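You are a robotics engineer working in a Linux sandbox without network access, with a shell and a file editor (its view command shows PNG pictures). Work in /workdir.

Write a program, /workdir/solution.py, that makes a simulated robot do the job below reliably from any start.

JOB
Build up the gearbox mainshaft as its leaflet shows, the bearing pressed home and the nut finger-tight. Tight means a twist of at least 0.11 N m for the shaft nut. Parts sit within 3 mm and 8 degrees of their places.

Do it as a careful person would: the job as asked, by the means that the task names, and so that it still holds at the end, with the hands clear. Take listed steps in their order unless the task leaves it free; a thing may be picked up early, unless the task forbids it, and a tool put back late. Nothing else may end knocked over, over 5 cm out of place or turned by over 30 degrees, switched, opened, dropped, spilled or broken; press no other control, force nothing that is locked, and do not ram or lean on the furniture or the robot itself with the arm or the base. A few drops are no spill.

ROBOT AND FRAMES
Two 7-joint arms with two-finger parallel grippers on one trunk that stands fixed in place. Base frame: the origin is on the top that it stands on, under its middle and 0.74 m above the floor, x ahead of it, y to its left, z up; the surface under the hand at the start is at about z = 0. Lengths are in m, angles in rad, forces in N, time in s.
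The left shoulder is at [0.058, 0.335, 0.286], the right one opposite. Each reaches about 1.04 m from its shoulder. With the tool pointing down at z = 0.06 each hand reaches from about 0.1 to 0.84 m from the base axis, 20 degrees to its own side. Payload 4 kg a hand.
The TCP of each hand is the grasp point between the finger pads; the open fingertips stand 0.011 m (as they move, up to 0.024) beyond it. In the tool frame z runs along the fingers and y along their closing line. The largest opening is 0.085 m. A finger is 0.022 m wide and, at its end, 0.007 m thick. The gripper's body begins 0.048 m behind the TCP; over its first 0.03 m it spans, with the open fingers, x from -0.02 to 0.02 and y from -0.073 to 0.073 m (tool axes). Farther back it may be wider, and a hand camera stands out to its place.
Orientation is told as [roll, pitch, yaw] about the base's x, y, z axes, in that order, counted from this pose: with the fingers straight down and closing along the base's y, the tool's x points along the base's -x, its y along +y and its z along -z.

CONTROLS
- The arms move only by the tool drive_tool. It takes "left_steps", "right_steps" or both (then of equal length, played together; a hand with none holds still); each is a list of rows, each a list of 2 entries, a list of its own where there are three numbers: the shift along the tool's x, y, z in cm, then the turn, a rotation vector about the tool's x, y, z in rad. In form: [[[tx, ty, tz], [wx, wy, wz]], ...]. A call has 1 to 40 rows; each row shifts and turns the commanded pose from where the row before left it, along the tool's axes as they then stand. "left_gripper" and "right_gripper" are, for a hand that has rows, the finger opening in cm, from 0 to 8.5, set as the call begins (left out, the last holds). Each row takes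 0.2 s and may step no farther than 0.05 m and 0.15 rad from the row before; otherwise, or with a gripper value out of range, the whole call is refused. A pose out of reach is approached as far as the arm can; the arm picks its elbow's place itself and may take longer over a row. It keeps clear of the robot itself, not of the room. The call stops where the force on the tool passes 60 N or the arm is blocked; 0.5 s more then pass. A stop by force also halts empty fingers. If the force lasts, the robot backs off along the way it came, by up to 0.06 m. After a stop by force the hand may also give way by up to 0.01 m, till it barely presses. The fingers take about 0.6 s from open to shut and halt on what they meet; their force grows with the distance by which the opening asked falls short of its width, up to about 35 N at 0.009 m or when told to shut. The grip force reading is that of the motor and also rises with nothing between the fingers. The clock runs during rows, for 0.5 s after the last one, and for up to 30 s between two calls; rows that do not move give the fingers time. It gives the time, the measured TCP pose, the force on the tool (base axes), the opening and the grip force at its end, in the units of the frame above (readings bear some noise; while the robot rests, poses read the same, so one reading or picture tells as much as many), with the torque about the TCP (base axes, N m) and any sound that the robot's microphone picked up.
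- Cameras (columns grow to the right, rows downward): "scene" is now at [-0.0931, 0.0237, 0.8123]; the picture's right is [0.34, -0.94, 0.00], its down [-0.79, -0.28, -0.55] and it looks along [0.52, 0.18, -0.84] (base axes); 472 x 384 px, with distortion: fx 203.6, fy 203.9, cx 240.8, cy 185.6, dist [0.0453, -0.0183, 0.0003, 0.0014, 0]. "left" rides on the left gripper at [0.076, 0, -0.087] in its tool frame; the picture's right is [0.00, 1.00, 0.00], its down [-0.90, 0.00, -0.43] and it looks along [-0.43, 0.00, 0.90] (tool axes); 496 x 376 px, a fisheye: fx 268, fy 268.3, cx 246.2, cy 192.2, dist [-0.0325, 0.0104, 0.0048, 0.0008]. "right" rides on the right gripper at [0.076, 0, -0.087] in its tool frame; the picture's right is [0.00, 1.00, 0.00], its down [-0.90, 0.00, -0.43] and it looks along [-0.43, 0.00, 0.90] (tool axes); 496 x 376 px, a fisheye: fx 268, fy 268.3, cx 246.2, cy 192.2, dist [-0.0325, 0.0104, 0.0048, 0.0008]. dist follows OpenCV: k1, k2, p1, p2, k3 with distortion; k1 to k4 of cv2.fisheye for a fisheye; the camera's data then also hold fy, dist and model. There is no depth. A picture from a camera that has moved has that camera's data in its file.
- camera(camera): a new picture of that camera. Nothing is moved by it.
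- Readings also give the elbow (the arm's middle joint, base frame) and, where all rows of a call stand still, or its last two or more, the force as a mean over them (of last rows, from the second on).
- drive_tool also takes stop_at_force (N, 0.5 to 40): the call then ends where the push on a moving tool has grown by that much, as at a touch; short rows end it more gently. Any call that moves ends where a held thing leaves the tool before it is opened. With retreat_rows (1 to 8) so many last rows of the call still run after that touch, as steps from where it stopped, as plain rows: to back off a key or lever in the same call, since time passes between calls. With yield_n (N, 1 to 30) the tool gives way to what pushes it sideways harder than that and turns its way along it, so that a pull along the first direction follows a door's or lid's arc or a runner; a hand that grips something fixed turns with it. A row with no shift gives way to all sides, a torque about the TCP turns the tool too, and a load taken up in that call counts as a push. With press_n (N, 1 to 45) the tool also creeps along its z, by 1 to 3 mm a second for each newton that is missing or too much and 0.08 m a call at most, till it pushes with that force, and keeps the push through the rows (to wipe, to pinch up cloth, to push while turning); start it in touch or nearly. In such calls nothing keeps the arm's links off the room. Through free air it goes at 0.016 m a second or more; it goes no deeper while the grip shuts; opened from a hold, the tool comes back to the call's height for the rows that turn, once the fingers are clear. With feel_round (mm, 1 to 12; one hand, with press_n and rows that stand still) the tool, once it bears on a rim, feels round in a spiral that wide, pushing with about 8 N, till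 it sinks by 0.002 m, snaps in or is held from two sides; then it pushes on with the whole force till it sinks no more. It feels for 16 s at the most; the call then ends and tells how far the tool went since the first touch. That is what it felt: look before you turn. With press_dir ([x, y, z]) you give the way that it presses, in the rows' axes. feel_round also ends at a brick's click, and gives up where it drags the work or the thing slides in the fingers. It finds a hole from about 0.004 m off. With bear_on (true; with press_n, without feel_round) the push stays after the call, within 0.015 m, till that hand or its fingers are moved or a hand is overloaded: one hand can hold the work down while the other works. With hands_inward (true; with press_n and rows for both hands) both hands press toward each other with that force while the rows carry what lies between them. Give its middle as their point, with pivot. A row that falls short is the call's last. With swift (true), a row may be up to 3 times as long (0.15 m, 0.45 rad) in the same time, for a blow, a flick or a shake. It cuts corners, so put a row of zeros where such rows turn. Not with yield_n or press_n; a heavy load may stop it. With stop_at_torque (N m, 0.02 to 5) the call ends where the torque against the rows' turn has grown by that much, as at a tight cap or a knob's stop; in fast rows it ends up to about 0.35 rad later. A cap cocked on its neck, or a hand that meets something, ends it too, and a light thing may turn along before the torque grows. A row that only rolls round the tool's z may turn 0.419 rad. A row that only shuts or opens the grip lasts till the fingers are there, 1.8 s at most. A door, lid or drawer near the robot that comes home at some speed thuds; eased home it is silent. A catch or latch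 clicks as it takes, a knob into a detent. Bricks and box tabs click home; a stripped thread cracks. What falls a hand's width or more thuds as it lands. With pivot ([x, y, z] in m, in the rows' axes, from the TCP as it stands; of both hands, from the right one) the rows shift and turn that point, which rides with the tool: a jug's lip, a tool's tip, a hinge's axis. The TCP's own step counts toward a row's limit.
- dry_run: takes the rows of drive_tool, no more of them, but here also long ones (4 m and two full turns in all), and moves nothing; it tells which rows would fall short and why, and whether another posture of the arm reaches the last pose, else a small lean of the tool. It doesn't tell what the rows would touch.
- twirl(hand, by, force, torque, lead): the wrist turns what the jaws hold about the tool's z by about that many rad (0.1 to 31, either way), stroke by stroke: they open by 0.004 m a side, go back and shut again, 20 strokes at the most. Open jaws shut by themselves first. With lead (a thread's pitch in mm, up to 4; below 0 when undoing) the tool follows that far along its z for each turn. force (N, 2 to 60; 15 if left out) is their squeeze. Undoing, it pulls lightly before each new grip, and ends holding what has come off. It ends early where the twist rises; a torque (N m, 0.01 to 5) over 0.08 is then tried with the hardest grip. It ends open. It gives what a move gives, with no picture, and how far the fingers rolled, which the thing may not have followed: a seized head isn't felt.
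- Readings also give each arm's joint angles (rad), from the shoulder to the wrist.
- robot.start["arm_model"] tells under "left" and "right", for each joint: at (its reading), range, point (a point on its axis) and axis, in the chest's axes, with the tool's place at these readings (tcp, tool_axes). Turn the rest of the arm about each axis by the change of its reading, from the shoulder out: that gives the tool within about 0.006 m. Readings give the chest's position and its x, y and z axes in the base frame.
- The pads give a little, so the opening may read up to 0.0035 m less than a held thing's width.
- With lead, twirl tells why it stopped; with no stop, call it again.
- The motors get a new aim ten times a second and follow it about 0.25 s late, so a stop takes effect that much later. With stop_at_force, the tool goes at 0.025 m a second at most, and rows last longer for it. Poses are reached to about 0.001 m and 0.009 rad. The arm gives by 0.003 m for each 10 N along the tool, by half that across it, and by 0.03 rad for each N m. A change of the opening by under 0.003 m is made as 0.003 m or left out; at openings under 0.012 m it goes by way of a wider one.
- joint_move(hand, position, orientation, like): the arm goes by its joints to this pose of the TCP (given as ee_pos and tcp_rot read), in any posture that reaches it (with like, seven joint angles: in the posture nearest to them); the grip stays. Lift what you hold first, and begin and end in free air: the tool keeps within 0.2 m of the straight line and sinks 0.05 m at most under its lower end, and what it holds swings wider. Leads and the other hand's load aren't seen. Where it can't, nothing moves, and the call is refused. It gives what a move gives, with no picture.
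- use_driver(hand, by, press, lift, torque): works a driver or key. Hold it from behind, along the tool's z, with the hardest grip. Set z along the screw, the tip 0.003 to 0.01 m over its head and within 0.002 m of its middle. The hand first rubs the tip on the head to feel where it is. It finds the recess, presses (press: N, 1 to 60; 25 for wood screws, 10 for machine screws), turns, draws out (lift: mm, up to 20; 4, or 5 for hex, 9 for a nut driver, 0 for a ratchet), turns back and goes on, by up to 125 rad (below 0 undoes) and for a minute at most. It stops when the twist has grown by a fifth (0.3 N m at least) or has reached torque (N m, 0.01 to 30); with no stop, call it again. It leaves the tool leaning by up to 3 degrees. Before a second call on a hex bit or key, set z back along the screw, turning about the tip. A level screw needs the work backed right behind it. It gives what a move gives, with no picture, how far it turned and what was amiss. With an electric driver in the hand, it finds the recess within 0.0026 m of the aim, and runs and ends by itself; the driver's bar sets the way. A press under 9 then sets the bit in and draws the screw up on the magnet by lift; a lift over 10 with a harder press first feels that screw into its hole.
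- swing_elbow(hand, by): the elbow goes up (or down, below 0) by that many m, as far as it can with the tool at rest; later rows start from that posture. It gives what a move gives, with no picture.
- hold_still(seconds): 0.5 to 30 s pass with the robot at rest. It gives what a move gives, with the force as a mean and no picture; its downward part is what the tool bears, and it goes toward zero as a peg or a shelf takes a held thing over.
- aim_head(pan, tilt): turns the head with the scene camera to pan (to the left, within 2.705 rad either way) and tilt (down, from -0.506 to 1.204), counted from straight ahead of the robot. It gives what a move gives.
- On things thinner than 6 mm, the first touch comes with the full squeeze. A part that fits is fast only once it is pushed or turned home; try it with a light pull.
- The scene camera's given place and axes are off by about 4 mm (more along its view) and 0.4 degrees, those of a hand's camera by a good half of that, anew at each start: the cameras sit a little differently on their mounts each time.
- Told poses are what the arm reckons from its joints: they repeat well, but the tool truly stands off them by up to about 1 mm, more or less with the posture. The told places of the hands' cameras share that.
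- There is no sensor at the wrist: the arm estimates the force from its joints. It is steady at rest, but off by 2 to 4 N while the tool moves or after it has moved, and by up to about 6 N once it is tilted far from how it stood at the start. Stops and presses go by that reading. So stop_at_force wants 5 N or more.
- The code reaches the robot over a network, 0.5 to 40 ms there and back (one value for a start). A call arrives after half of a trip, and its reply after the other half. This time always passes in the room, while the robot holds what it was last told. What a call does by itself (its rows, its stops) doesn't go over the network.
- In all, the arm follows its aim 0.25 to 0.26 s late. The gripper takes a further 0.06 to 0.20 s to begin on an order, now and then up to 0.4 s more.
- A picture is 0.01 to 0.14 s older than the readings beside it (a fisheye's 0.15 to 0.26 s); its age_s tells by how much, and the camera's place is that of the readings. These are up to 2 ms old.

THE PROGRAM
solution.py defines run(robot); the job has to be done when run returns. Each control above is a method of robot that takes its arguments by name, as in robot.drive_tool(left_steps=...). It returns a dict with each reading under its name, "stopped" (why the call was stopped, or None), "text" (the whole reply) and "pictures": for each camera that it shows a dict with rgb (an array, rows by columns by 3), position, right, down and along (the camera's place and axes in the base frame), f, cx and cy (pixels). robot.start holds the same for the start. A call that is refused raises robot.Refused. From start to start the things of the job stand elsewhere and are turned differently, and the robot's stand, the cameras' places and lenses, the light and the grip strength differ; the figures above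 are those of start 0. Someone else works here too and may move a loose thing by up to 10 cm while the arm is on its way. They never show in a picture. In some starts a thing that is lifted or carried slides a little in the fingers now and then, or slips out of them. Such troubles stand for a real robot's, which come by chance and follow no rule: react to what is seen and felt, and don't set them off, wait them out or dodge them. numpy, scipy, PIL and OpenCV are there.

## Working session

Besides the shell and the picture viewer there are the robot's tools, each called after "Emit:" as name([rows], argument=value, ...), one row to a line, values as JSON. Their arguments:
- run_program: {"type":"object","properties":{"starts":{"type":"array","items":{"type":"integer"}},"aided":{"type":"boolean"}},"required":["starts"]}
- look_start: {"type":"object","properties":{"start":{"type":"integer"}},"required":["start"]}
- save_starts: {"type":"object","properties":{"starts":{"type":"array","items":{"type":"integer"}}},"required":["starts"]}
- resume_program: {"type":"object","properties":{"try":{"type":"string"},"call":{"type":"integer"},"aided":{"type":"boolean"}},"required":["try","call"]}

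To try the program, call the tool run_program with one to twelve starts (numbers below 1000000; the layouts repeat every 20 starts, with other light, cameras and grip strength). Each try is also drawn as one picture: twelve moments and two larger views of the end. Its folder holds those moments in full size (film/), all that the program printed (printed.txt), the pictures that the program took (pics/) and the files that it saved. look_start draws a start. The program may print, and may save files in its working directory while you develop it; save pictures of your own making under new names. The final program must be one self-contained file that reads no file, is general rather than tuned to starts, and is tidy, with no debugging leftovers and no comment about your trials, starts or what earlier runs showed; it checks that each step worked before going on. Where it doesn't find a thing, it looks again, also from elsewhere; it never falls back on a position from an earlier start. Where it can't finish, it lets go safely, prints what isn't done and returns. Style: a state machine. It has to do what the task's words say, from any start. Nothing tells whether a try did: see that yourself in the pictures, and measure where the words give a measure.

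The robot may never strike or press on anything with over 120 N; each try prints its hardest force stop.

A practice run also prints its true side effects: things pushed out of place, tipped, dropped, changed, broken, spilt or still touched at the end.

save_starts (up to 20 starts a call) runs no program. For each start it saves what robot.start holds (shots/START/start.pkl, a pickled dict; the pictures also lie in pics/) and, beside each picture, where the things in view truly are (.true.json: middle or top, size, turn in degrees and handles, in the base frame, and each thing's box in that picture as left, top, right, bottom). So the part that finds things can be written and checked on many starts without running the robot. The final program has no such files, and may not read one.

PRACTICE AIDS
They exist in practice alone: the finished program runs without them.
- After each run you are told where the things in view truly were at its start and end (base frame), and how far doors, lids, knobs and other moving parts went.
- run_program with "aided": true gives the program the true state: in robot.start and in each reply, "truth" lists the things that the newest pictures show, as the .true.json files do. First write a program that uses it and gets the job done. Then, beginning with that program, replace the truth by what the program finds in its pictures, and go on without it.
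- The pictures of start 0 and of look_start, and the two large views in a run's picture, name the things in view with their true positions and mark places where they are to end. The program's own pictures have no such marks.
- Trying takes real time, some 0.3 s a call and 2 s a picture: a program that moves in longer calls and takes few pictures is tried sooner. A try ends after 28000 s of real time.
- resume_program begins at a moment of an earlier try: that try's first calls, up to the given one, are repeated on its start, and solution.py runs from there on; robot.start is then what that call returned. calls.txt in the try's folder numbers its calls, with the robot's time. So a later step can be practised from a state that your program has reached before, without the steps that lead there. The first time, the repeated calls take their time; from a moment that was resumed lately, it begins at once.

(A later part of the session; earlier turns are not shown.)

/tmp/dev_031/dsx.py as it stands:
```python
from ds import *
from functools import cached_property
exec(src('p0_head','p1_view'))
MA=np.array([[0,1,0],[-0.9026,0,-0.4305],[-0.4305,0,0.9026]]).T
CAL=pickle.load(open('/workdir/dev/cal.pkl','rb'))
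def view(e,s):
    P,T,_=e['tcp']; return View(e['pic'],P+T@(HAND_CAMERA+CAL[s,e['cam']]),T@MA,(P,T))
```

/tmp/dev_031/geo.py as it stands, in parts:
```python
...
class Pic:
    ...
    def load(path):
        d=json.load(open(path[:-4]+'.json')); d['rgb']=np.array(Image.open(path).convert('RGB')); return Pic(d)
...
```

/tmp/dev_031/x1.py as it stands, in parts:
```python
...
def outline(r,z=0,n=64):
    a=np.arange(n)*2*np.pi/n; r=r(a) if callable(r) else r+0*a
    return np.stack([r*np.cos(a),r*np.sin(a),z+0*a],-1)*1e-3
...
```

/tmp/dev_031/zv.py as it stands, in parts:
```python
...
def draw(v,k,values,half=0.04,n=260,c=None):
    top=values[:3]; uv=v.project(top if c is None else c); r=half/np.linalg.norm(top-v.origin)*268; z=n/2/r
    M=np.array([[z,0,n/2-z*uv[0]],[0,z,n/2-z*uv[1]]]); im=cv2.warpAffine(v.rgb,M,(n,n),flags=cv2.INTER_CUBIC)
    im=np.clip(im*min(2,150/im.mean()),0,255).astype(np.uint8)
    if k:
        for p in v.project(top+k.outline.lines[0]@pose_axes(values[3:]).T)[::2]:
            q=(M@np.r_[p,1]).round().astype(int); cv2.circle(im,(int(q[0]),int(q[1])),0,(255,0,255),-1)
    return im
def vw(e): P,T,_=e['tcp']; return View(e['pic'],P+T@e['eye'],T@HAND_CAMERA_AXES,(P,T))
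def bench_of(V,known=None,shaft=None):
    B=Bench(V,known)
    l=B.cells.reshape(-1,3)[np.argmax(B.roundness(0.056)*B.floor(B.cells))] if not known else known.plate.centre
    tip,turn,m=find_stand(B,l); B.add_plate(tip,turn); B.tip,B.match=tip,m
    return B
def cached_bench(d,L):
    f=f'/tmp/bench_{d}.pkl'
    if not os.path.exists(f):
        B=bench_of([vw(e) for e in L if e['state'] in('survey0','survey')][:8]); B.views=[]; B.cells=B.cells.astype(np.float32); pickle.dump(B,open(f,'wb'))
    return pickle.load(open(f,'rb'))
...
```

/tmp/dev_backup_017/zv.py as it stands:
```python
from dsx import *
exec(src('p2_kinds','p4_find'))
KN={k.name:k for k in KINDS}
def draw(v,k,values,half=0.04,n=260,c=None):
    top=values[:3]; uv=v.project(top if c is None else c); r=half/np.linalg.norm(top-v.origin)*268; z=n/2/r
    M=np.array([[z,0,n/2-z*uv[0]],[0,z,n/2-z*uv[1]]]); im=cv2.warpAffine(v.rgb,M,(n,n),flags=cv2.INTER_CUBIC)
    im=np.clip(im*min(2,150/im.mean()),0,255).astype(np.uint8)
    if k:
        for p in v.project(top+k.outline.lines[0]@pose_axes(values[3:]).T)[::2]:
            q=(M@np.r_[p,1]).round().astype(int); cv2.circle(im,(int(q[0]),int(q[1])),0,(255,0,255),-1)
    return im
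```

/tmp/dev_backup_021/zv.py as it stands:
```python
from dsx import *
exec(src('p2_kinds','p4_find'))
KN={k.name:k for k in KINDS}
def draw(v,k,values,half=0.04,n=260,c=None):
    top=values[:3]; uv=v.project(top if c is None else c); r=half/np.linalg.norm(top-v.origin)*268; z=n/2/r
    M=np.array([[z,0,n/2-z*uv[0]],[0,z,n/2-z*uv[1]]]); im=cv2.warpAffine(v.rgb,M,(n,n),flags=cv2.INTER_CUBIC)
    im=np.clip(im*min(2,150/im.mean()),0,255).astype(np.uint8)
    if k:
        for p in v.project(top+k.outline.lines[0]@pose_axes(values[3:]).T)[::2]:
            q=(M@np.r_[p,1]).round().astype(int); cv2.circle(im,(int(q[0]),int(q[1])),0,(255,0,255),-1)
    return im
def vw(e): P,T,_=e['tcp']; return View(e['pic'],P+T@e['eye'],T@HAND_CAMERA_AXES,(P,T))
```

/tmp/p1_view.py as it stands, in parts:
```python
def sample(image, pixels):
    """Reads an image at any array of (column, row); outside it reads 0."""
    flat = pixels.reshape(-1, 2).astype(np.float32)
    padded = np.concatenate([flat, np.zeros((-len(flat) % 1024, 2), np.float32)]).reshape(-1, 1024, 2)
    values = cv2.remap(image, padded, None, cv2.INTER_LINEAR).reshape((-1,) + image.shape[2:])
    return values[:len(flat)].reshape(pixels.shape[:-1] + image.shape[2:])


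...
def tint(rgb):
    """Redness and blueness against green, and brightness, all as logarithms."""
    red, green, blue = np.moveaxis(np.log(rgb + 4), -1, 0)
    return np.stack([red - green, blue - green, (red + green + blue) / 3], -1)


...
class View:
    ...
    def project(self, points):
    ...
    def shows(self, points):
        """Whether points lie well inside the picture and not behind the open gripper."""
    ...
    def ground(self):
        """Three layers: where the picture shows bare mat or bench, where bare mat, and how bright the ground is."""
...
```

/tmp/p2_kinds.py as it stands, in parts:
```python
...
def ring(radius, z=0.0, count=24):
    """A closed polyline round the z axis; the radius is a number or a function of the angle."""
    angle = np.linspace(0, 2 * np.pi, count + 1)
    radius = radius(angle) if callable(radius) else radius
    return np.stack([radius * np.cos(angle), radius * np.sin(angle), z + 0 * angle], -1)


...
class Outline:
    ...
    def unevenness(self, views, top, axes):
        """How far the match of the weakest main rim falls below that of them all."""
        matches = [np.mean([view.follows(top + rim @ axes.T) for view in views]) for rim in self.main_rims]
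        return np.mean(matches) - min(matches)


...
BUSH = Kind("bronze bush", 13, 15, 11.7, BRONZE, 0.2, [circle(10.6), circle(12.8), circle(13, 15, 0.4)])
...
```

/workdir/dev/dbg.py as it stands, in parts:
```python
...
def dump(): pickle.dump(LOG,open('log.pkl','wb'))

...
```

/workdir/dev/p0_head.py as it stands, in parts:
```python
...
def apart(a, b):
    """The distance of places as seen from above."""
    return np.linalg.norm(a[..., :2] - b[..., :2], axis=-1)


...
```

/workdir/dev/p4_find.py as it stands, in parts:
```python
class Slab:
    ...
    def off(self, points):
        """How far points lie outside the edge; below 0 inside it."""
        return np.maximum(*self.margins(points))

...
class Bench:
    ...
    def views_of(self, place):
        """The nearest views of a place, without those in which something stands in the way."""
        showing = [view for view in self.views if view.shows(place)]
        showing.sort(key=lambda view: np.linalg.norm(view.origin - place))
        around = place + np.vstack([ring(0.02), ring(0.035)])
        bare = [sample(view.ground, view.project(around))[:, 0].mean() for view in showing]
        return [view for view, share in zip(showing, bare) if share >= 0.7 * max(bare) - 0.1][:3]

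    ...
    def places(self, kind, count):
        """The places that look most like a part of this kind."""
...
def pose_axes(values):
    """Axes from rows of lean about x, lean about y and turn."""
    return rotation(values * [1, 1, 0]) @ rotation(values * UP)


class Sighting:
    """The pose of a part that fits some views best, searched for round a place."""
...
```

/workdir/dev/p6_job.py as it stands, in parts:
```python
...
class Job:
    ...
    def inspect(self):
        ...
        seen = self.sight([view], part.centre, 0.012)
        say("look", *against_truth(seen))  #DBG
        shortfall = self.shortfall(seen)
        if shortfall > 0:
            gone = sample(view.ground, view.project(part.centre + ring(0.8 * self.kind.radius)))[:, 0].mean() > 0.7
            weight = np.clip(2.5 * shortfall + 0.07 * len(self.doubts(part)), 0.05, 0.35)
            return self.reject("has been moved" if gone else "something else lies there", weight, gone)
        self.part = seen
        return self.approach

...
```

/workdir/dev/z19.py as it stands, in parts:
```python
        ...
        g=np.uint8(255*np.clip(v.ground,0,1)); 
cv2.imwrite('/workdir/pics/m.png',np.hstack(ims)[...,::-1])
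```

```bash
cd /workdir; grep -v SLID runs/039_start254/debug.txt | awk '/12 shaft nut\] tighten t=1496/{f=1} f' | cut -c1-150 | head -36; echo; for d in 039_start253 039_start255 039_start256 038_start250; do grep -v SLID runs/$d/debug.txt | awk '/12 shaft nut\] thread/{f=1} f' | cut -c1-130 | head -12; done; grep -h "twirl" runs/0[23]*/debug.txt | grep -v "039_start254" | awk '{print $2}' | sort -n | uniq -c | sort -rn | head -5
```

```text
[12 shaft nut] tighten t=1496 real=1480 pic=173 mem=470
     ! [0.264 0.248 0.212] stopped in row 3 (left hand): it sank and bears again, or is held from two sides; the commanded pose is now the measured on
     felt round 1.0 stopped in row 3 (left hand): it sank and bears again, or is held from two sides; the commanded pose is now the measured one
     twirl 9.006 0.7 [ 0.4 -2. ]  (0.183, -16.0)
     twirl 9.006 -0.8 [ 0.4 -1.2]  (0.183, 167.0)
     twirl 9.006 0.4 [ 0.4 -1.3]  (0.183, 12.0)
     twirl 9.006 -0.8 [-0.  -1.1]  (0.183, -144.0)
     twirl 9.006 -0.0 [ 0.2 -1.7]  (0.183, 60.0)
     twirl 9.006 -0.1 [ 0.6 -0.4]  (0.183, -95.0)
     twirl 9.006 -0.9 [ 0.2 -2.4]  (0.183, 108.0)
     twirl 9.006 0.1 [ 0.1 -1. ]  (0.183, -47.0)
     twirl 9.006 -0.6 [ 0.3 -1.1]  (0.183, 156.0)
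     SETBACK does not come tight
[12 shaft nut] jog t=1897 real=1925 pic=173 mem=470
     jog 0.189 0.11 0.025 ('TRUE foot', 0.183, 'OK', 180, 156.0)
[12 shaft nut] tighten t=1903 real=1928 pic=173 mem=470
     ! [0.264 0.249 0.213] stopped in row 3 (left hand): it sank and bears again, or is held from two sides; the commanded pose is now the measured on
     felt round 2.2 stopped in row 3 (left hand): it sank and bears again, or is held from two sides; the commanded pose is now the measured one
     twirl 9.006 2.0 [-0.  -0.8]  (0.183, 2.0)
     twirl 9.006 -1.1 [ 0.3 -0.7]  (0.183, -153.0)
     twirl 9.006 0.2 [-0.4 -1.1]  (0.183, 73.0)
     twirl 9.006 -0.4 [-0.1 -0.7]  (0.183, -84.0)
     twirl 9.006 0.7 [ 0.9 -1.3]  (0.183, 121.0)
     twirl 9.006 -0.0 [-0.2 -1.3]  (0.183, -36.0)
     twirl 9.006 -0.2 [ 0.2 -2.3]  (0.183, 169.0)
     twirl 9.006 -0.9 [ 1.2 -1. ]  (0.183, 14.0)
     twirl 9.006 -0.5 [ 0.8 -1.3]  (0.183, -142.0)
     SETBACK does not come tight
[12 shaft nut] jog t=2306 real=2370 pic=173 mem=470
     jog 0.189 0.11 0.025 ('TRUE foot', 0.183, 'OK', 180, -142.0)
[12 shaft nut] tighten t=2312 real=2374 pic=173 mem=470
     ! [0.265 0.25  0.213] stopped in row 3 (left hand): it sank and bears again, or is held from two sides; the commanded pose is now the measured on
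     felt round 1.9 stopped in row 3 (left hand): it sank and bears again, or is held from two sides; the commanded pose is now the measured one
     twirl 9.006 1.4 [ 0.6 -0.2]  (0.183, 64.0)
     twirl 9.006 -1.3 [ 0.5 -1.1]  (0.183, -72.0)
     twirl 9.006 0.9 [ 1.  -1.5]  (0.183, 132.0)

[12 shaft nut] thread t=2173 real=1862 pic=256 mem=473
     foot at 190.8 of 192.0 nudge [0. 0. 0.] 0.0
[12 shaft nut] tighten t=2177 real=1865 pic=256 mem=473
     felt round 6.5 None
     twirl 9.006 4.0 [ 1.8 -0.3]  (0.19, 144.0)
     twirl 9.006 4.1 [ 1.3 -0.5]  (0.188, -12.0)
     twirl 9.006 2.5 [ 1.1 -0.3]  (0.185, -168.0)
     twirl 9.006 0.4 [2.1 0.5]  (0.183, 36.0)
     twirl 1.641 -0.9 [ 1.7 -0.2] the twist at the wrist rose to the torque asked fo (0.183, -60.0)
     twirl 0.0 -0.1 [-0.2 -0.4] the twist at the wrist rose to the torque asked fo (0.183, -60.0)
[12 shaft nut] check t=2402 real=2136 pic=256 mem=473
     seat 0.57 ('TRUE foot', 0.183, 'OK', 0, -60.0)
[12 shaft nut] thread t=1534 real=1463 pic=187 mem=434
     foot at 191.5 of 192.0 nudge [0. 0. 0.] 0.0
[12 shaft nut] tighten t=1538 real=1466 pic=187 mem=434
     ! [0.314 0.4   0.219] stopped in row 3 (left hand): it sank and bears again, or is held from two sides; the commanded pose is
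     felt round 8.2 stopped in row 3 (left hand): it sank and bears again, or is held from two sides; the commanded pose is now th
     twirl 9.006 5.7 [1.  0.3]  (0.19, -96.0)
     twirl 9.006 5.1 [ 1.2 -0.2]  (0.188, 108.0)
     twirl 9.006 2.4 [ 1.2 -0.3]  (0.185, -48.0)
     twirl 9.006 1.2 [ 1.8 -0.5]  (0.183, 156.0)
     twirl 1.257 -0.1 [1.7 0.2] the twist at the wrist rose to the torque asked fo (0.183, 59.0)
     twirl 0.0 -0.7 [ 0.9 -0.8] the twist at the wrist rose to the torque asked fo (0.183, 59.0)
[12 shaft nut] check t=1750 real=1730 pic=187 mem=434
[12 shaft nut] thread t=1440 real=1425 pic=167 mem=457
     foot at 192.3 of 192.0 nudge [0. 0. 0.] 0.0
[12 shaft nut] tighten t=1444 real=1429 pic=167 mem=457
     ! [0.265 0.25  0.22 ] stopped in row 3 (left hand): it sank and bears again, or is held from two sides; the commanded pose is
     felt round 8.6 stopped in row 3 (left hand): it sank and bears again, or is held from two sides; the commanded pose is now th
     twirl 9.006 5.9 [-1.  -1.2]  (0.19, -155.0)
     twirl 9.006 4.7 [-0.4 -1.1]  (0.188, 48.0)
     twirl 9.006 2.7 [-0.9 -1. ]  (0.185, -107.0)
     twirl 9.006 -0.4 [-1. -1.]  (0.183, 97.0)
     twirl 1.641 -0.2 [-1.3 -0.9] the twist at the wrist rose to the torque asked fo (0.183, -1.0)
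     twirl 0.017 -0.3 [ 0.9 -1.1] the twist at the wrist rose to the torque asked fo (0.183, -1.0)
[12 shaft nut] check t=1658 real=1701 pic=167 mem=457
[12 shaft nut] thread t=767 real=777 pic=94 mem=393
     foot at 191.3 of 192.0 nudge [0. 0. 0.] 0.0
[12 shaft nut] tighten t=771 real=782 pic=94 mem=393
     ! [0.365 0.25  0.219] stopped in row 3 (left hand): it sank and bears again, or is held from two sides; the commanded pose is
     felt round 7.8 stopped in row 3 (left hand): it sank and bears again, or is held from two sides; the commanded pose is now th
     twirl 9.006 5.6 [-0.2 -0.9]  (0.19, 144.0)
     twirl 9.006 4.7 [-0.7 -0.8]  (0.188, -11.0)
     twirl 9.006 2.5 [-0.  -1.1]  (0.185, -167.0)
     twirl 9.006 0.1 [-0.4 -1.2]  (0.183, 37.0)
     twirl 1.257 -0.4 [-0.4 -0.8] the twist at the wrist rose to the torque asked fo (0.183, -59.0)
     twirl 0.0 0.5 [-1.   0.4] the twist at the wrist rose to the torque asked fo (0.183, -59.0)
[12 shaft nut] check t=983 real=1120 pic=94 mem=393
    335 9.006
     90 0.0
     12 0.017
      9 1.641
      8 1.257
```

```bash
cd /workdir; for f in runs/*/debug.txt; do awk -v f=$f '/12 shaft nut/{g=1} g&&/hand .*true-new/{t=$NF} g&&/twirl/{n++; if($0~/twist/) w++} END{if(t!="" && t>20) print f,"tilt",t,"twirls",n,"twist stops",w}' $f; done; echo; grep -h "seat .*, 180," runs/*/debug.txt | wc -l; grep -B8 -h "seat .*'OK', 1[78][0-9]," runs/*/debug.txt | grep "\] check" | awk '{print $2,$3}' | sort | uniq -c
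```

```text
runs/039_start254/debug.txt tilt 180 twirls 200 twist stops 

18
      1 ball bearing]
      1 black gear]
      2 bronze bush]
      1 large golden
      1 seal sleeve]
      1 small splined
     11 thrust collar]
```

```bash
cd /workdir/dev; export OMP_NUM_THREADS=1 OPENBLAS_NUM_THREADS=1; cat > z20.py <<'E'
from zv import *
ims=[]
for d in ('039_start254','039_start255','039_start256','039_start253'):
    L=log(d)
    for e in L:
        if e['state'] in('inspect','approach') and 'sight' in e and e['sight'][0]=='shaft nut' and e['sight'][2]>0.3:
            c=e['sight'][1][:3]; T=[t for t in e['truth'] if t['name']=='shaft nut']
            im=draw(vw(e),None,e['sight'][1],0.02,160); cv2.putText(im,f"{d[-3:]} {T[0]['tilt']}",(2,12),0,0.45,(255,0,255)); ims.append(im)
ims+=[ims[0]*0]*(-len(ims)%7)
cv2.imwrite('/workdir/pics/m.png',np.vstack([np.hstack(ims[i:i+7]) for i in range(0,len(ims),7)])[...,::-1])
E
python z20.py
```

```text
(no output)
```

View /workdir/pics/m.png

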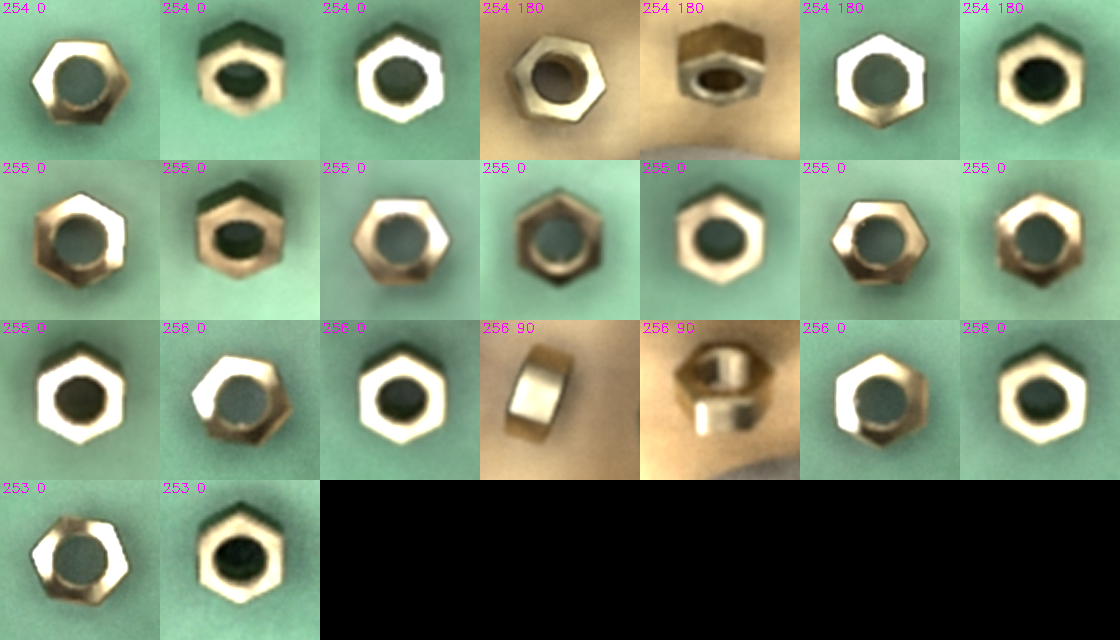

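```bash
cd /workdir; for f in runs/0[23]*/debug.txt; do awk '/12 shaft nut\] thread/{g=1} g&&/foot at/{a=$3} g&&/felt round/{print a,$3; g=0}' $f; done | sort -k2,2n | awk '{printf "%s/%s ",$1,$2}' | fold -w 200; echo; for f in $(grep -l "seat .*'OK', 1[78][0-9]," runs/*/debug.txt); do awk '/10 ball/{g=1} /11 seal/{g=0} g&&/pressed|seat/' $f | grep -B3 ", 180," ; done; cd dev; grep -n "UPTURNED\|is NUT" p[0-6]_*.py | cut -c1-170
```

```text
189.2/-0.5 1.7/ 1.7/ 1.8/ 2.3/ 2.6/ 190.8/6.5 191.8/7.3 190.4/7.4 190.1/7.6 191.8/7.6 191.3/7.8 191.5/8.2 192.3/8.6 194.4/8.6 192.1/8.7 193.0/9.1 192.4/9.7 194.1/10.3 
     pressed 35 touch 0.6 sank 1.3 True
     seat 0.47 ('TRUE foot', 0.162, 'OK', 180, -77.0)
p2_kinds.py:118:UPTURNED = Kind("double sliding gear", 25, 34, 12.4, STEEL, 0.0, [SPLINES, DOGS, toothed(21.5, 25.2, 22, 4, 1.6)],
p4_find.py:178:        if kind.radius < 1.4 * kind.height and kind is not UPTURNED:
p4_find.py:198:        part.kind = UPTURNED if self.kind is DOUBLE else self.kind
p5_plan.py:94:        if kind is UPTURNED:
p5_plan.py:113:    kind, options, by_flats = part.kind, [], part.kind is NUT and not part.lying
p5_plan.py:115:    if part.lying or kind is UPTURNED:
p5_plan.py:120:        awkward = 2 * (tilt != 0) + abs(tilt) + 8 * (1 + axes[2, 2]) + (12 if kind is UPTURNED else 8 * tipping ** 2)
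p6_job.py:142:        kinds = (DOUBLE, UPTURNED) if self.kind is DOUBLE else (self.kind,)
p6_job.py:224:                flatless = kind is NUT and rival.looks_round()
p6_job.py:258:        say("grasp", self.arm.side, positions[i], "heading", round(split_axes(axes[i])[0], 2), "tilt", round(Hold.after_closing(options[i][3], positions[i],
p6_job.py:356:        for lean in (-0.6, 0.6) if hold.kind is UPTURNED else ():
p6_job.py:442:                return self.tighten if kind is NUT else self.release
p6_job.py:527:        lowest = self.seat + kind.height + (-0.005 if kind is NUT else 0.003)
p6_job.py:536:                if hangs and kind is NUT:
```

```bash
cd /workdir; grep -v SLID runs/039_start251/debug.txt | awk '/DROPPED/{n++} n>=2' | grep -v "^\[\|  ! \|unw\|from\|stand" | cut -c1-130 | head -40; echo ======; grep -v SLID runs/039_start252/debug.txt | awk '/6 bronze/{g=1} g&&/DROPPED|left the tool/{n++} n>=1' | grep -v "^\[\|  ! \|unw\|from\|stand\|SETBACK some" | cut -c1-130 | head -36
```

```text
     DROPPED at [0.292 0.288 0.25 ]
     SETBACK slipped out of the fingers
     candidates [0.52, (-0.0, 1.0), (-0.02, 1.0), 0.29, (0.04, 0.5)]
     grasp right [0.146 0.192 0.024] heading 0.26 tilt 0.0  lean 0.0 cost 1.3
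     look merit -0.08 [0.149 0.19  0.012] tilt 23 err [3.7 0.3 4.4] true tilt 0
     SETBACK something else lies there
     grasp left [0.296 0.538 0.039] heading 1.05 tilt 1.0  lean 0.09 cost 19.1
     look merit 0.1 [0.302 0.549 0.013] tilt 85 err [ -2.3 256.6 -29.9] true tilt 90
     SETBACK something else lies there
     candidates [(0.21, 0.5), (0.11, 0.5), (0.07, 0.5), 0.27, (-0.17, 1.0)]
     grasp left [0.307 0.56  0.028] heading -1.31 tilt 0.0  lean 0.0 cost 11.1
     look merit 0.08 [0.307 0.563 0.007] tilt 0 err [  3.4 270.6 -36. ] true tilt 90
     SETBACK has been moved
     candidates [(0.08, 1.0), (0.12, 0.5), (0.01, 1.0), (0.17, 0.5), 0.54]
     grasp left [0.314 0.568 0.034] heading 1.05 tilt -0.6  lean 0.32 cost 29.0
     look merit 0.15 [0.306 0.554 0.008] tilt 0 err [  1.7 261.8 -35. ] true tilt 90
     grasp left [0.306 0.552 0.032] heading 1.83 tilt -0.2  lean 0.2 cost 23.4
     hover merit 0.07 [0.305 0.557 0.013] tilt 35 err [  0.5 264.6 -30.1] true tilt 90
     grasp left [0.302 0.554 0.037] heading 1.98 tilt -0.8  lean 0.25 cost 20.3
     SETBACK a finger met something
     grasp left [0.304 0.55  0.036] heading 1.99 tilt -0.62  lean 0.15 cost 24.2
     look merit 0.13 [0.305 0.553 0.007] tilt 0 err [  1.5 261.4 -35.7] true tilt 90
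     grasp left [0.305 0.551 0.031] heading 1.57 tilt -0.2  lean 0.2 cost 26.5
     hover merit 0.03 [0.305 0.553 0.007] tilt 0 err [  1.  261.5 -35.9] true tilt 90
     grasp left [0.305 0.551 0.031] heading 1.57 tilt -0.2  lean 0.2 cost 26.1
     SETBACK a finger met something
     grasp left [0.317 0.547 0.03 ] heading 2.62 tilt 0.6  lean 0.6 cost 30.0
     look merit 0.03 [0.309 0.559 0.007] tilt 0 err [  5.  266.5 -36.1] true tilt 90
     SETBACK something else lies there
     grasp left [0.369 0.223 0.065] heading -2.87 tilt -0.8  lean 0.33 cost 10.3
     look merit -0.07 [0.355 0.222 0.045] tilt 47 err [ 51.2 -70.1   1.5] true tilt 90
     SETBACK something else lies there
     candidates [(-0.02, 1.0), (0.0, 1.0), 0.28, 0.17, (-0.03, 0.5)]
     grasp left [0.289 0.58  0.036] heading 1.85 tilt 0.8  lean 0.19 cost 8.8
     look merit 0.03 [0.29  0.578 0.007] tilt 0 err [-13.7 286.5 -36. ] true tilt 90
     SETBACK something else lies there
     grasp left [0.298 0.526 0.038] heading 1.64 tilt -0.8  lean 0.05 cost 8.4
     look merit 0.02 [0.304 0.547 0.013] tilt 24 err [  0.  255.1 -30.3] true tilt 90
     SETBACK something else lies there
     grasp left [0.092 0.245 0.026] heading -1.31 tilt -0.6  lean 0.6 cost 5.5
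======
     DROPPED at [0.366 0.262 0.25 ]
     SETBACK slipped out of the fingers
     candidates [(0.16, 1.0), (0.08, 0.5), (0.01, 0.5), 0.17, (-0.04, 0.5)]
     grasp left [0.373 0.602 0.029] heading 1.57 tilt 0.4  lean 0.4 cost 5.6
     look merit 0.42 [0.371 0.614 0.013] tilt 94 err [-0.9 -0.9 -0.1] true tilt 90
     grasp left [0.38  0.614 0.031] heading -0.03 tilt 1.2  lean 0.43 cost 33.0
     hover merit 0.42 [0.371 0.614 0.013] tilt 94 err [-0.9 -0.9 -0.1] true tilt 90
     grasp left [0.38  0.614 0.031] heading -0.03 tilt 1.2  lean 0.43 cost 33.0
     SETBACK a finger met something
     grasp left [0.372 0.619 0.032] heading -0.01 tilt 1.6  lean 0.26 cost 38.4
     look merit 0.45 [0.371 0.615 0.012] tilt 90 err [-0.6 -0.2 -0.6] true tilt 90
     grasp left [0.368 0.62  0.031] heading 3.13 tilt 1.4  lean 0.31 cost 35.7
     hover merit 0.45 [0.371 0.615 0.012] tilt 90 err [-0.6 -0.2 -0.6] true tilt 90
     grasp left [0.368 0.62  0.031] heading 3.13 tilt 1.4  lean 0.31 cost 35.7
     SETBACK a finger met something
     grasp left [0.368 0.62  0.031] heading 3.13 tilt 1.4  lean 0.31 cost 36.9
     look merit 0.42 [0.372 0.613 0.01 ] tilt 90 err [ 0.3 -2.  -2.7] true tilt 90
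     grasp left [0.372 0.618 0.029] heading -3.13 tilt 1.6  lean 0.26 cost 43.8
     hover merit 0.42 [0.372 0.613 0.01 ] tilt 90 err [ 0.3 -2.  -2.7] true tilt 90
     grasp left [0.372 0.618 0.029] heading -3.13 tilt 1.6  lean 0.26 cost 43.8
     SETBACK a finger met something
     grasp left [0.372 0.608 0.029] heading 0.01 tilt 1.6  lean 0.26 cost 39.5
     look merit 0.48 [0.371 0.614 0.011] tilt 90 err [-0.8 -1.1 -1.9] true tilt 90
     grasp left [0.371 0.609 0.03 ] heading -0.03 tilt 1.6  lean 0.26 cost 39.4
     hover merit 0.48 [0.371 0.614 0.011] tilt 90 err [-0.8 -1.1 -1.9] true tilt 90
     grasp left [0.371 0.609 0.03 ] heading -0.03 tilt 1.6  lean 0.26 cost 39.4
     SETBACK a finger met something
     grasp left [0.371 0.619 0.03 ] heading -0.03 tilt 1.6  lean 0.26 cost 41.3
     look merit 0.41 [0.372 0.614 0.013] tilt 90 err [-0.5 -1.2 -0.3] true tilt 90
     grasp left [0.368 0.619 0.031] heading 3.09 tilt 1.4  lean 0.31 cost 38.1
     hover merit 0.41 [0.372 0.614 0.013] tilt 90 err [-0.5 -1.2 -0.3] true tilt 90
     grasp left [0.368 0.619 0.031] heading 3.09 tilt 1.4  lean 0.31 cost 38.1
     SETBACK a finger met something
     grasp left [0.379 0.613 0.031] heading -0.07 tilt 1.2  lean 0.37 cost 39.0
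     look merit 0.42 [0.372 0.615 0.013] tilt 89 err [-0.3 -0.3 -0. ] true tilt 90
     grasp left [0.375 0.62  0.032] heading -0.06 tilt 1.4  lean 0.3 cost 37.1
```

```bash
cd /workdir/dev; export OMP_NUM_THREADS=1 OPENBLAS_NUM_THREADS=1; cat > z21.py <<'E'
from zv import *
ims=[]
d,kind='039_start251',BUSH
L=log(d); SV=[vw(e) for e in L if e['state']=='survey']; B=bench_of(SV[:8])
for c in (np.array([0.145,0.19,0.008]),np.array([0.304,0.292,0.043]),np.array([0.305,0.555,0.01])):
  n=0
  for e in L:
    if e['state']=='inspect' and 'sight' in e and e['sight'][0]==kind.name and np.linalg.norm(e['sight'][1][:2]-c[:2])<0.022 and n<2:
        n+=1; v=vw(e); S=Sighting(kind,[v],B,c,0.012); print(c,round(e['sight'][2],2),round(S.merit,2),round(S.tilt,2),[(round(float(np.linalg.norm(r[3:5])),1),round(float(m),2),round(float(x),2)) for r,m,x in S.fits])
        ims+=[draw(v,kind,S.values,0.05,220,c)]
c=np.array([0.304,0.292,0.043])
for k in range(2,len(SV)//8):
    B2=bench_of(SV[8*k:8*k+8],B); P=B2.places(kind,18); i=np.argmin(apart(P,c)); S=Sighting(kind,B2.views_of(P[i]),B2,P[i],0.008)
    print(k,'place',i,round(1000*apart(P[i],c)),round(S.merit,2),round(S.tilt,2),round(S.promise,2),[(round(float(m),2),round(float(x),2)) for r,m,x in S.fits][-2:])
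    if k<5: ims+=[draw(S.views[0],kind,S.values,0.07,220,c)]
ims+=[ims[0]*0]*(-len(ims)%4)
cv2.imwrite('/workdir/pics/m.png',np.vstack([np.hstack(ims[i:i+4]) for i in range(0,len(ims),4)])[...,::-1])
E
python z21.py
```

```text
[0.145 0.19  0.008] -0.08 -0.08 0.41 [(0.0, 0.6, 1.03), (0.1, 0.53, 1.09), (0.1, 0.54, 1.01), (0.4, 0.47, 0.55), (1.6, 0.21, 0.56), (1.5, 0.21, 0.57)]
[0.305 0.555 0.01 ] 0.1 0.0 0.39 [(0.0, 0.31, 0.32), (0.2, 0.29, 0.41), (0.4, 0.26, 0.26), (1.6, 0.39, 0.41), (1.6, 0.4, 0.41)]
[0.305 0.555 0.01 ] 0.08 0.08 0.0 [(0.0, 0.33, 0.26), (0.1, 0.29, 0.25), (0.1, 0.28, 0.25), (1.6, 0.22, 0.41), (1.6, 0.22, 0.41)]
2 place 6 76 0.14 0.0 0.14 [(0.07, 0.27), (0.07, 0.27)]
3 place 0 77 0.22 0.0 0.22 [(0.09, 0.27), (0.09, 0.23)]
4 place 3 77 0.1 0.0 0.1 [(0.07, 0.26), (0.07, 0.26)]
5 place 2 78 0.16 0.0 0.16 [(0.09, 0.23), (0.08, 0.29)]
6 place 3 78 0.17 0.0 0.17 [(0.09, 0.28), (0.09, 0.28)]
7 place 0 77 0.21 0.0 0.21 [(0.1, 0.24), (0.1, 0.26)]
8 place 2 77 0.12 0.0 0.12 [(0.06, 0.27), (0.06, 0.27)]
9 place 2 77 0.18 0.0 0.18 [(0.08, 0.25), (0.08, 0.25)]
10 place 3 78 0.17 0.0 0.17 [(0.09, 0.27), (0.09, 0.27)]
```

View /workdir/pics/m.png

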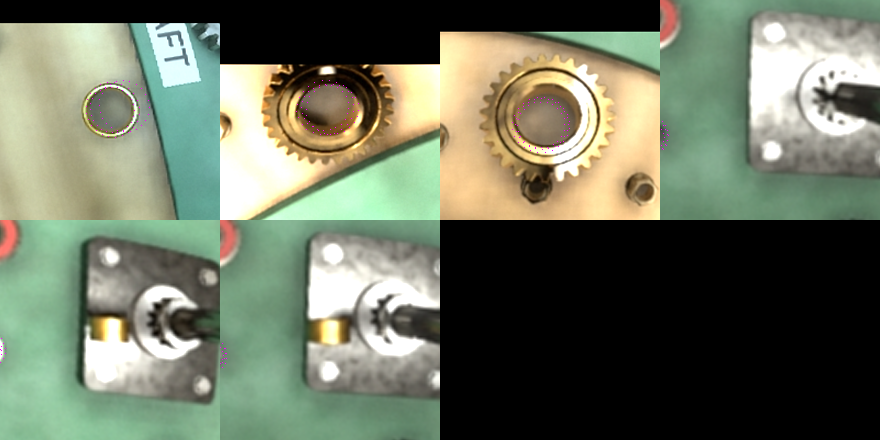

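```bash
cd /workdir/dev; export OMP_NUM_THREADS=1 OPENBLAS_NUM_THREADS=1; cat > z22.py <<'E'
from zv import *
d,kind='039_start251',BUSH; c=np.array([0.145,0.19,0.008])
L=log(d); B=cached_bench(d,L); ims=[]
for e in L:
    if e['state']=='inspect' and 'sight' in e and np.linalg.norm(e['sight'][1][:2]-c[:2])<0.022:
        v=vw(e); S=Sighting(kind,[v],B,c,0.012); row=S.fits[0][0]; ax=pose_axes(row[3:])
        seen=lambda l,r,dp=0.: sample(getattr(v,l),v.project(row[:3]-dp*ax[:,2]+ring(r)@ax.T))
        print('skin',tint(seen('rgb',kind.face).mean(0)),'bore',tint(seen('rgb',0.003).mean(0)),'halo',seen('ground',0.018).mean(0),'around',tint(seen('rgb',0.022).mean(0)),'uneven',kind.outline.unevenness([v],row[:3],ax))
        t=tint(v.rgb); print('wood',t[100:140,60:100].mean((0,1)))
        ims.append(np.hstack([np.uint8(v.rgb),np.uint8(255*np.dstack([v.ground[...,0],v.ground[...,1],v.ground[...,1]]))]))
cv2.imwrite('/workdir/pics/m.png',ims[0][...,::-1])
E
python z22.py
```

```text
skin [-0.0579 -0.2255  5.2685] bore [-0.0502 -0.1333  4.8295] halo [0.     0.     3.6167] around [-0.0963 -0.1561  5.1031] uneven 0.03571683
wood [-0.0078 -0.1848  5.2503]
```

View /workdir/pics/m.png

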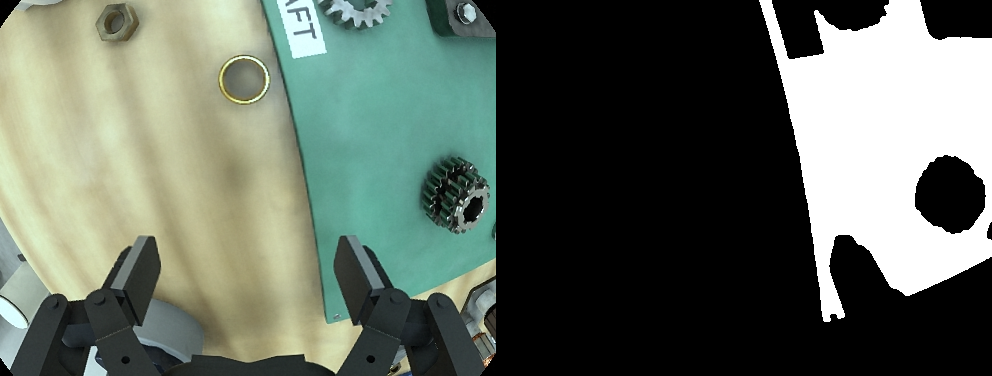

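```bash
cd /workdir/dev; export OMP_NUM_THREADS=1 OPENBLAS_NUM_THREADS=1; cat > z23.py <<'E'
from zv import *
import glob,sys
D=[p.split('/')[-2] for p in sorted(glob.glob('../runs/*/log.pkl'))][-70:][int(sys.argv[1])::2]; R=[]
for d in D:
    try: L=log(d); B=cached_bench(d,L)
    except Exception as x: continue
    C=B.cells[::4,::4].reshape(-1,3); off=B.mat.off(C); cl=B.clutter[::4,::4].ravel()
    W=C[(off>0.015)&(off<0.07)&(np.abs(C[:,1]-B.mat.centre[1])<0.28)&(cl<0.6)]*[1,1,0]; M=C[(off<-0.01)&(cl<0.2)]
    for i,e in enumerate(L):
        if e['state'] in('inspect','approach') and i%2==0 or e['state']=='survey' and i%5==0:
            v=vw(e); w=W[v.shows(W)]; m=M[v.shows(M)]
            if len(w)<40: continue
            tw=np.median(tint(sample(v.rgb,v.project(w))),0); tm=np.median(tint(sample(v.rgb,v.project(m))),0) if len(m)>20 else np.full(3,np.nan)
            R.append((d,i,e['state'],tw,tm,sample(v.ground,v.project(w))[:,0].mean()))
pickle.dump(R,open(f'/tmp/z23_{sys.argv[1]}.pkl','wb'))
E
(timeout 560 python z23.py 0 &) ; timeout 560 python z23.py 1; sleep 15; python - <<'E'
import pickle,numpy as np
np.set_printoptions(precision=2,suppress=True)
R=sum((pickle.load(open(f'/tmp/z23_{i}.pkl','rb')) for i in (0,1)),[])
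W=np.array([r[3] for r in R]); M=np.array([r[4] for r in R]); S=np.array([r[5] for r in R]); q=[0,0.5,2,10,50,90,98,99.5,100]
print(len(R),'share<0.3',(S<0.3).mean(),'<0.5',(S<0.5).mean())
for n,v in (('wood red',W[:,0]),('wood blue',W[:,1]),('mat red',M[:,0]),('mat blue',M[:,1]),('d red',W[:,0]-M[:,0]),('d blue',W[:,1]-M[:,1])): print(n,np.nanpercentile(v,q))
import collections
print(collections.Counter((r[0][-3:],r[2]) for r in R if r[5]<0.3).most_common(12))
for r in [r for r in R if r[5]<0.3][::6][:14]: print(r[0],r[1],r[2],r[3],r[4],round(r[5],2))
E
```

```text
2062 share<0.3 0.010184287099903006 <0.5 0.023278370514064017
wood red [-0.03  0.02  0.08  0.11  0.16  0.19  0.21  0.23  0.25]
wood blue [-0.44 -0.41 -0.4  -0.37 -0.33 -0.27 -0.23 -0.15 -0.01]
mat red [-0.49 -0.42 -0.41 -0.37 -0.32 -0.28 -0.25 -0.11  0.08]
mat blue [-0.3  -0.28 -0.27 -0.24 -0.21 -0.17 -0.15 -0.12 -0.05]
d red [-0.03  0.22  0.42  0.46  0.48  0.5   0.51  0.53  0.54]
d blue [-0.26 -0.17 -0.16 -0.14 -0.11 -0.09 -0.06  0.04  0.17]
[(('189', 'approach'), 4), (('183', 'approach'), 3), (('187', 'inspect'), 2), (('251', 'survey'), 2), (('253', 'approach'), 2), (('186', 'approach'), 2), (('223', 'inspect'), 1), (('228', 'inspect'), 1), (('241', 'approach'), 1), (('251', 'inspect'), 1), (('180', 'approach'), 1), (('194', 'approach'), 1)]
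028_start189 80 approach [ 0.14 -0.29  4.91] [-0.02 -0.17  4.49] 0.0
030_start187 138 inspect [ 0.05 -0.13  4.88] [ 0.08 -0.18  4.7 ] 0.0
039_start251 125 survey [-0.02 -0.2   5.  ] [-0.49 -0.1   4.74] 0.0
030_start189 38 approach [ 0.01 -0.24  4.8 ] [-0.21 -0.2   4.57] 0.29
```

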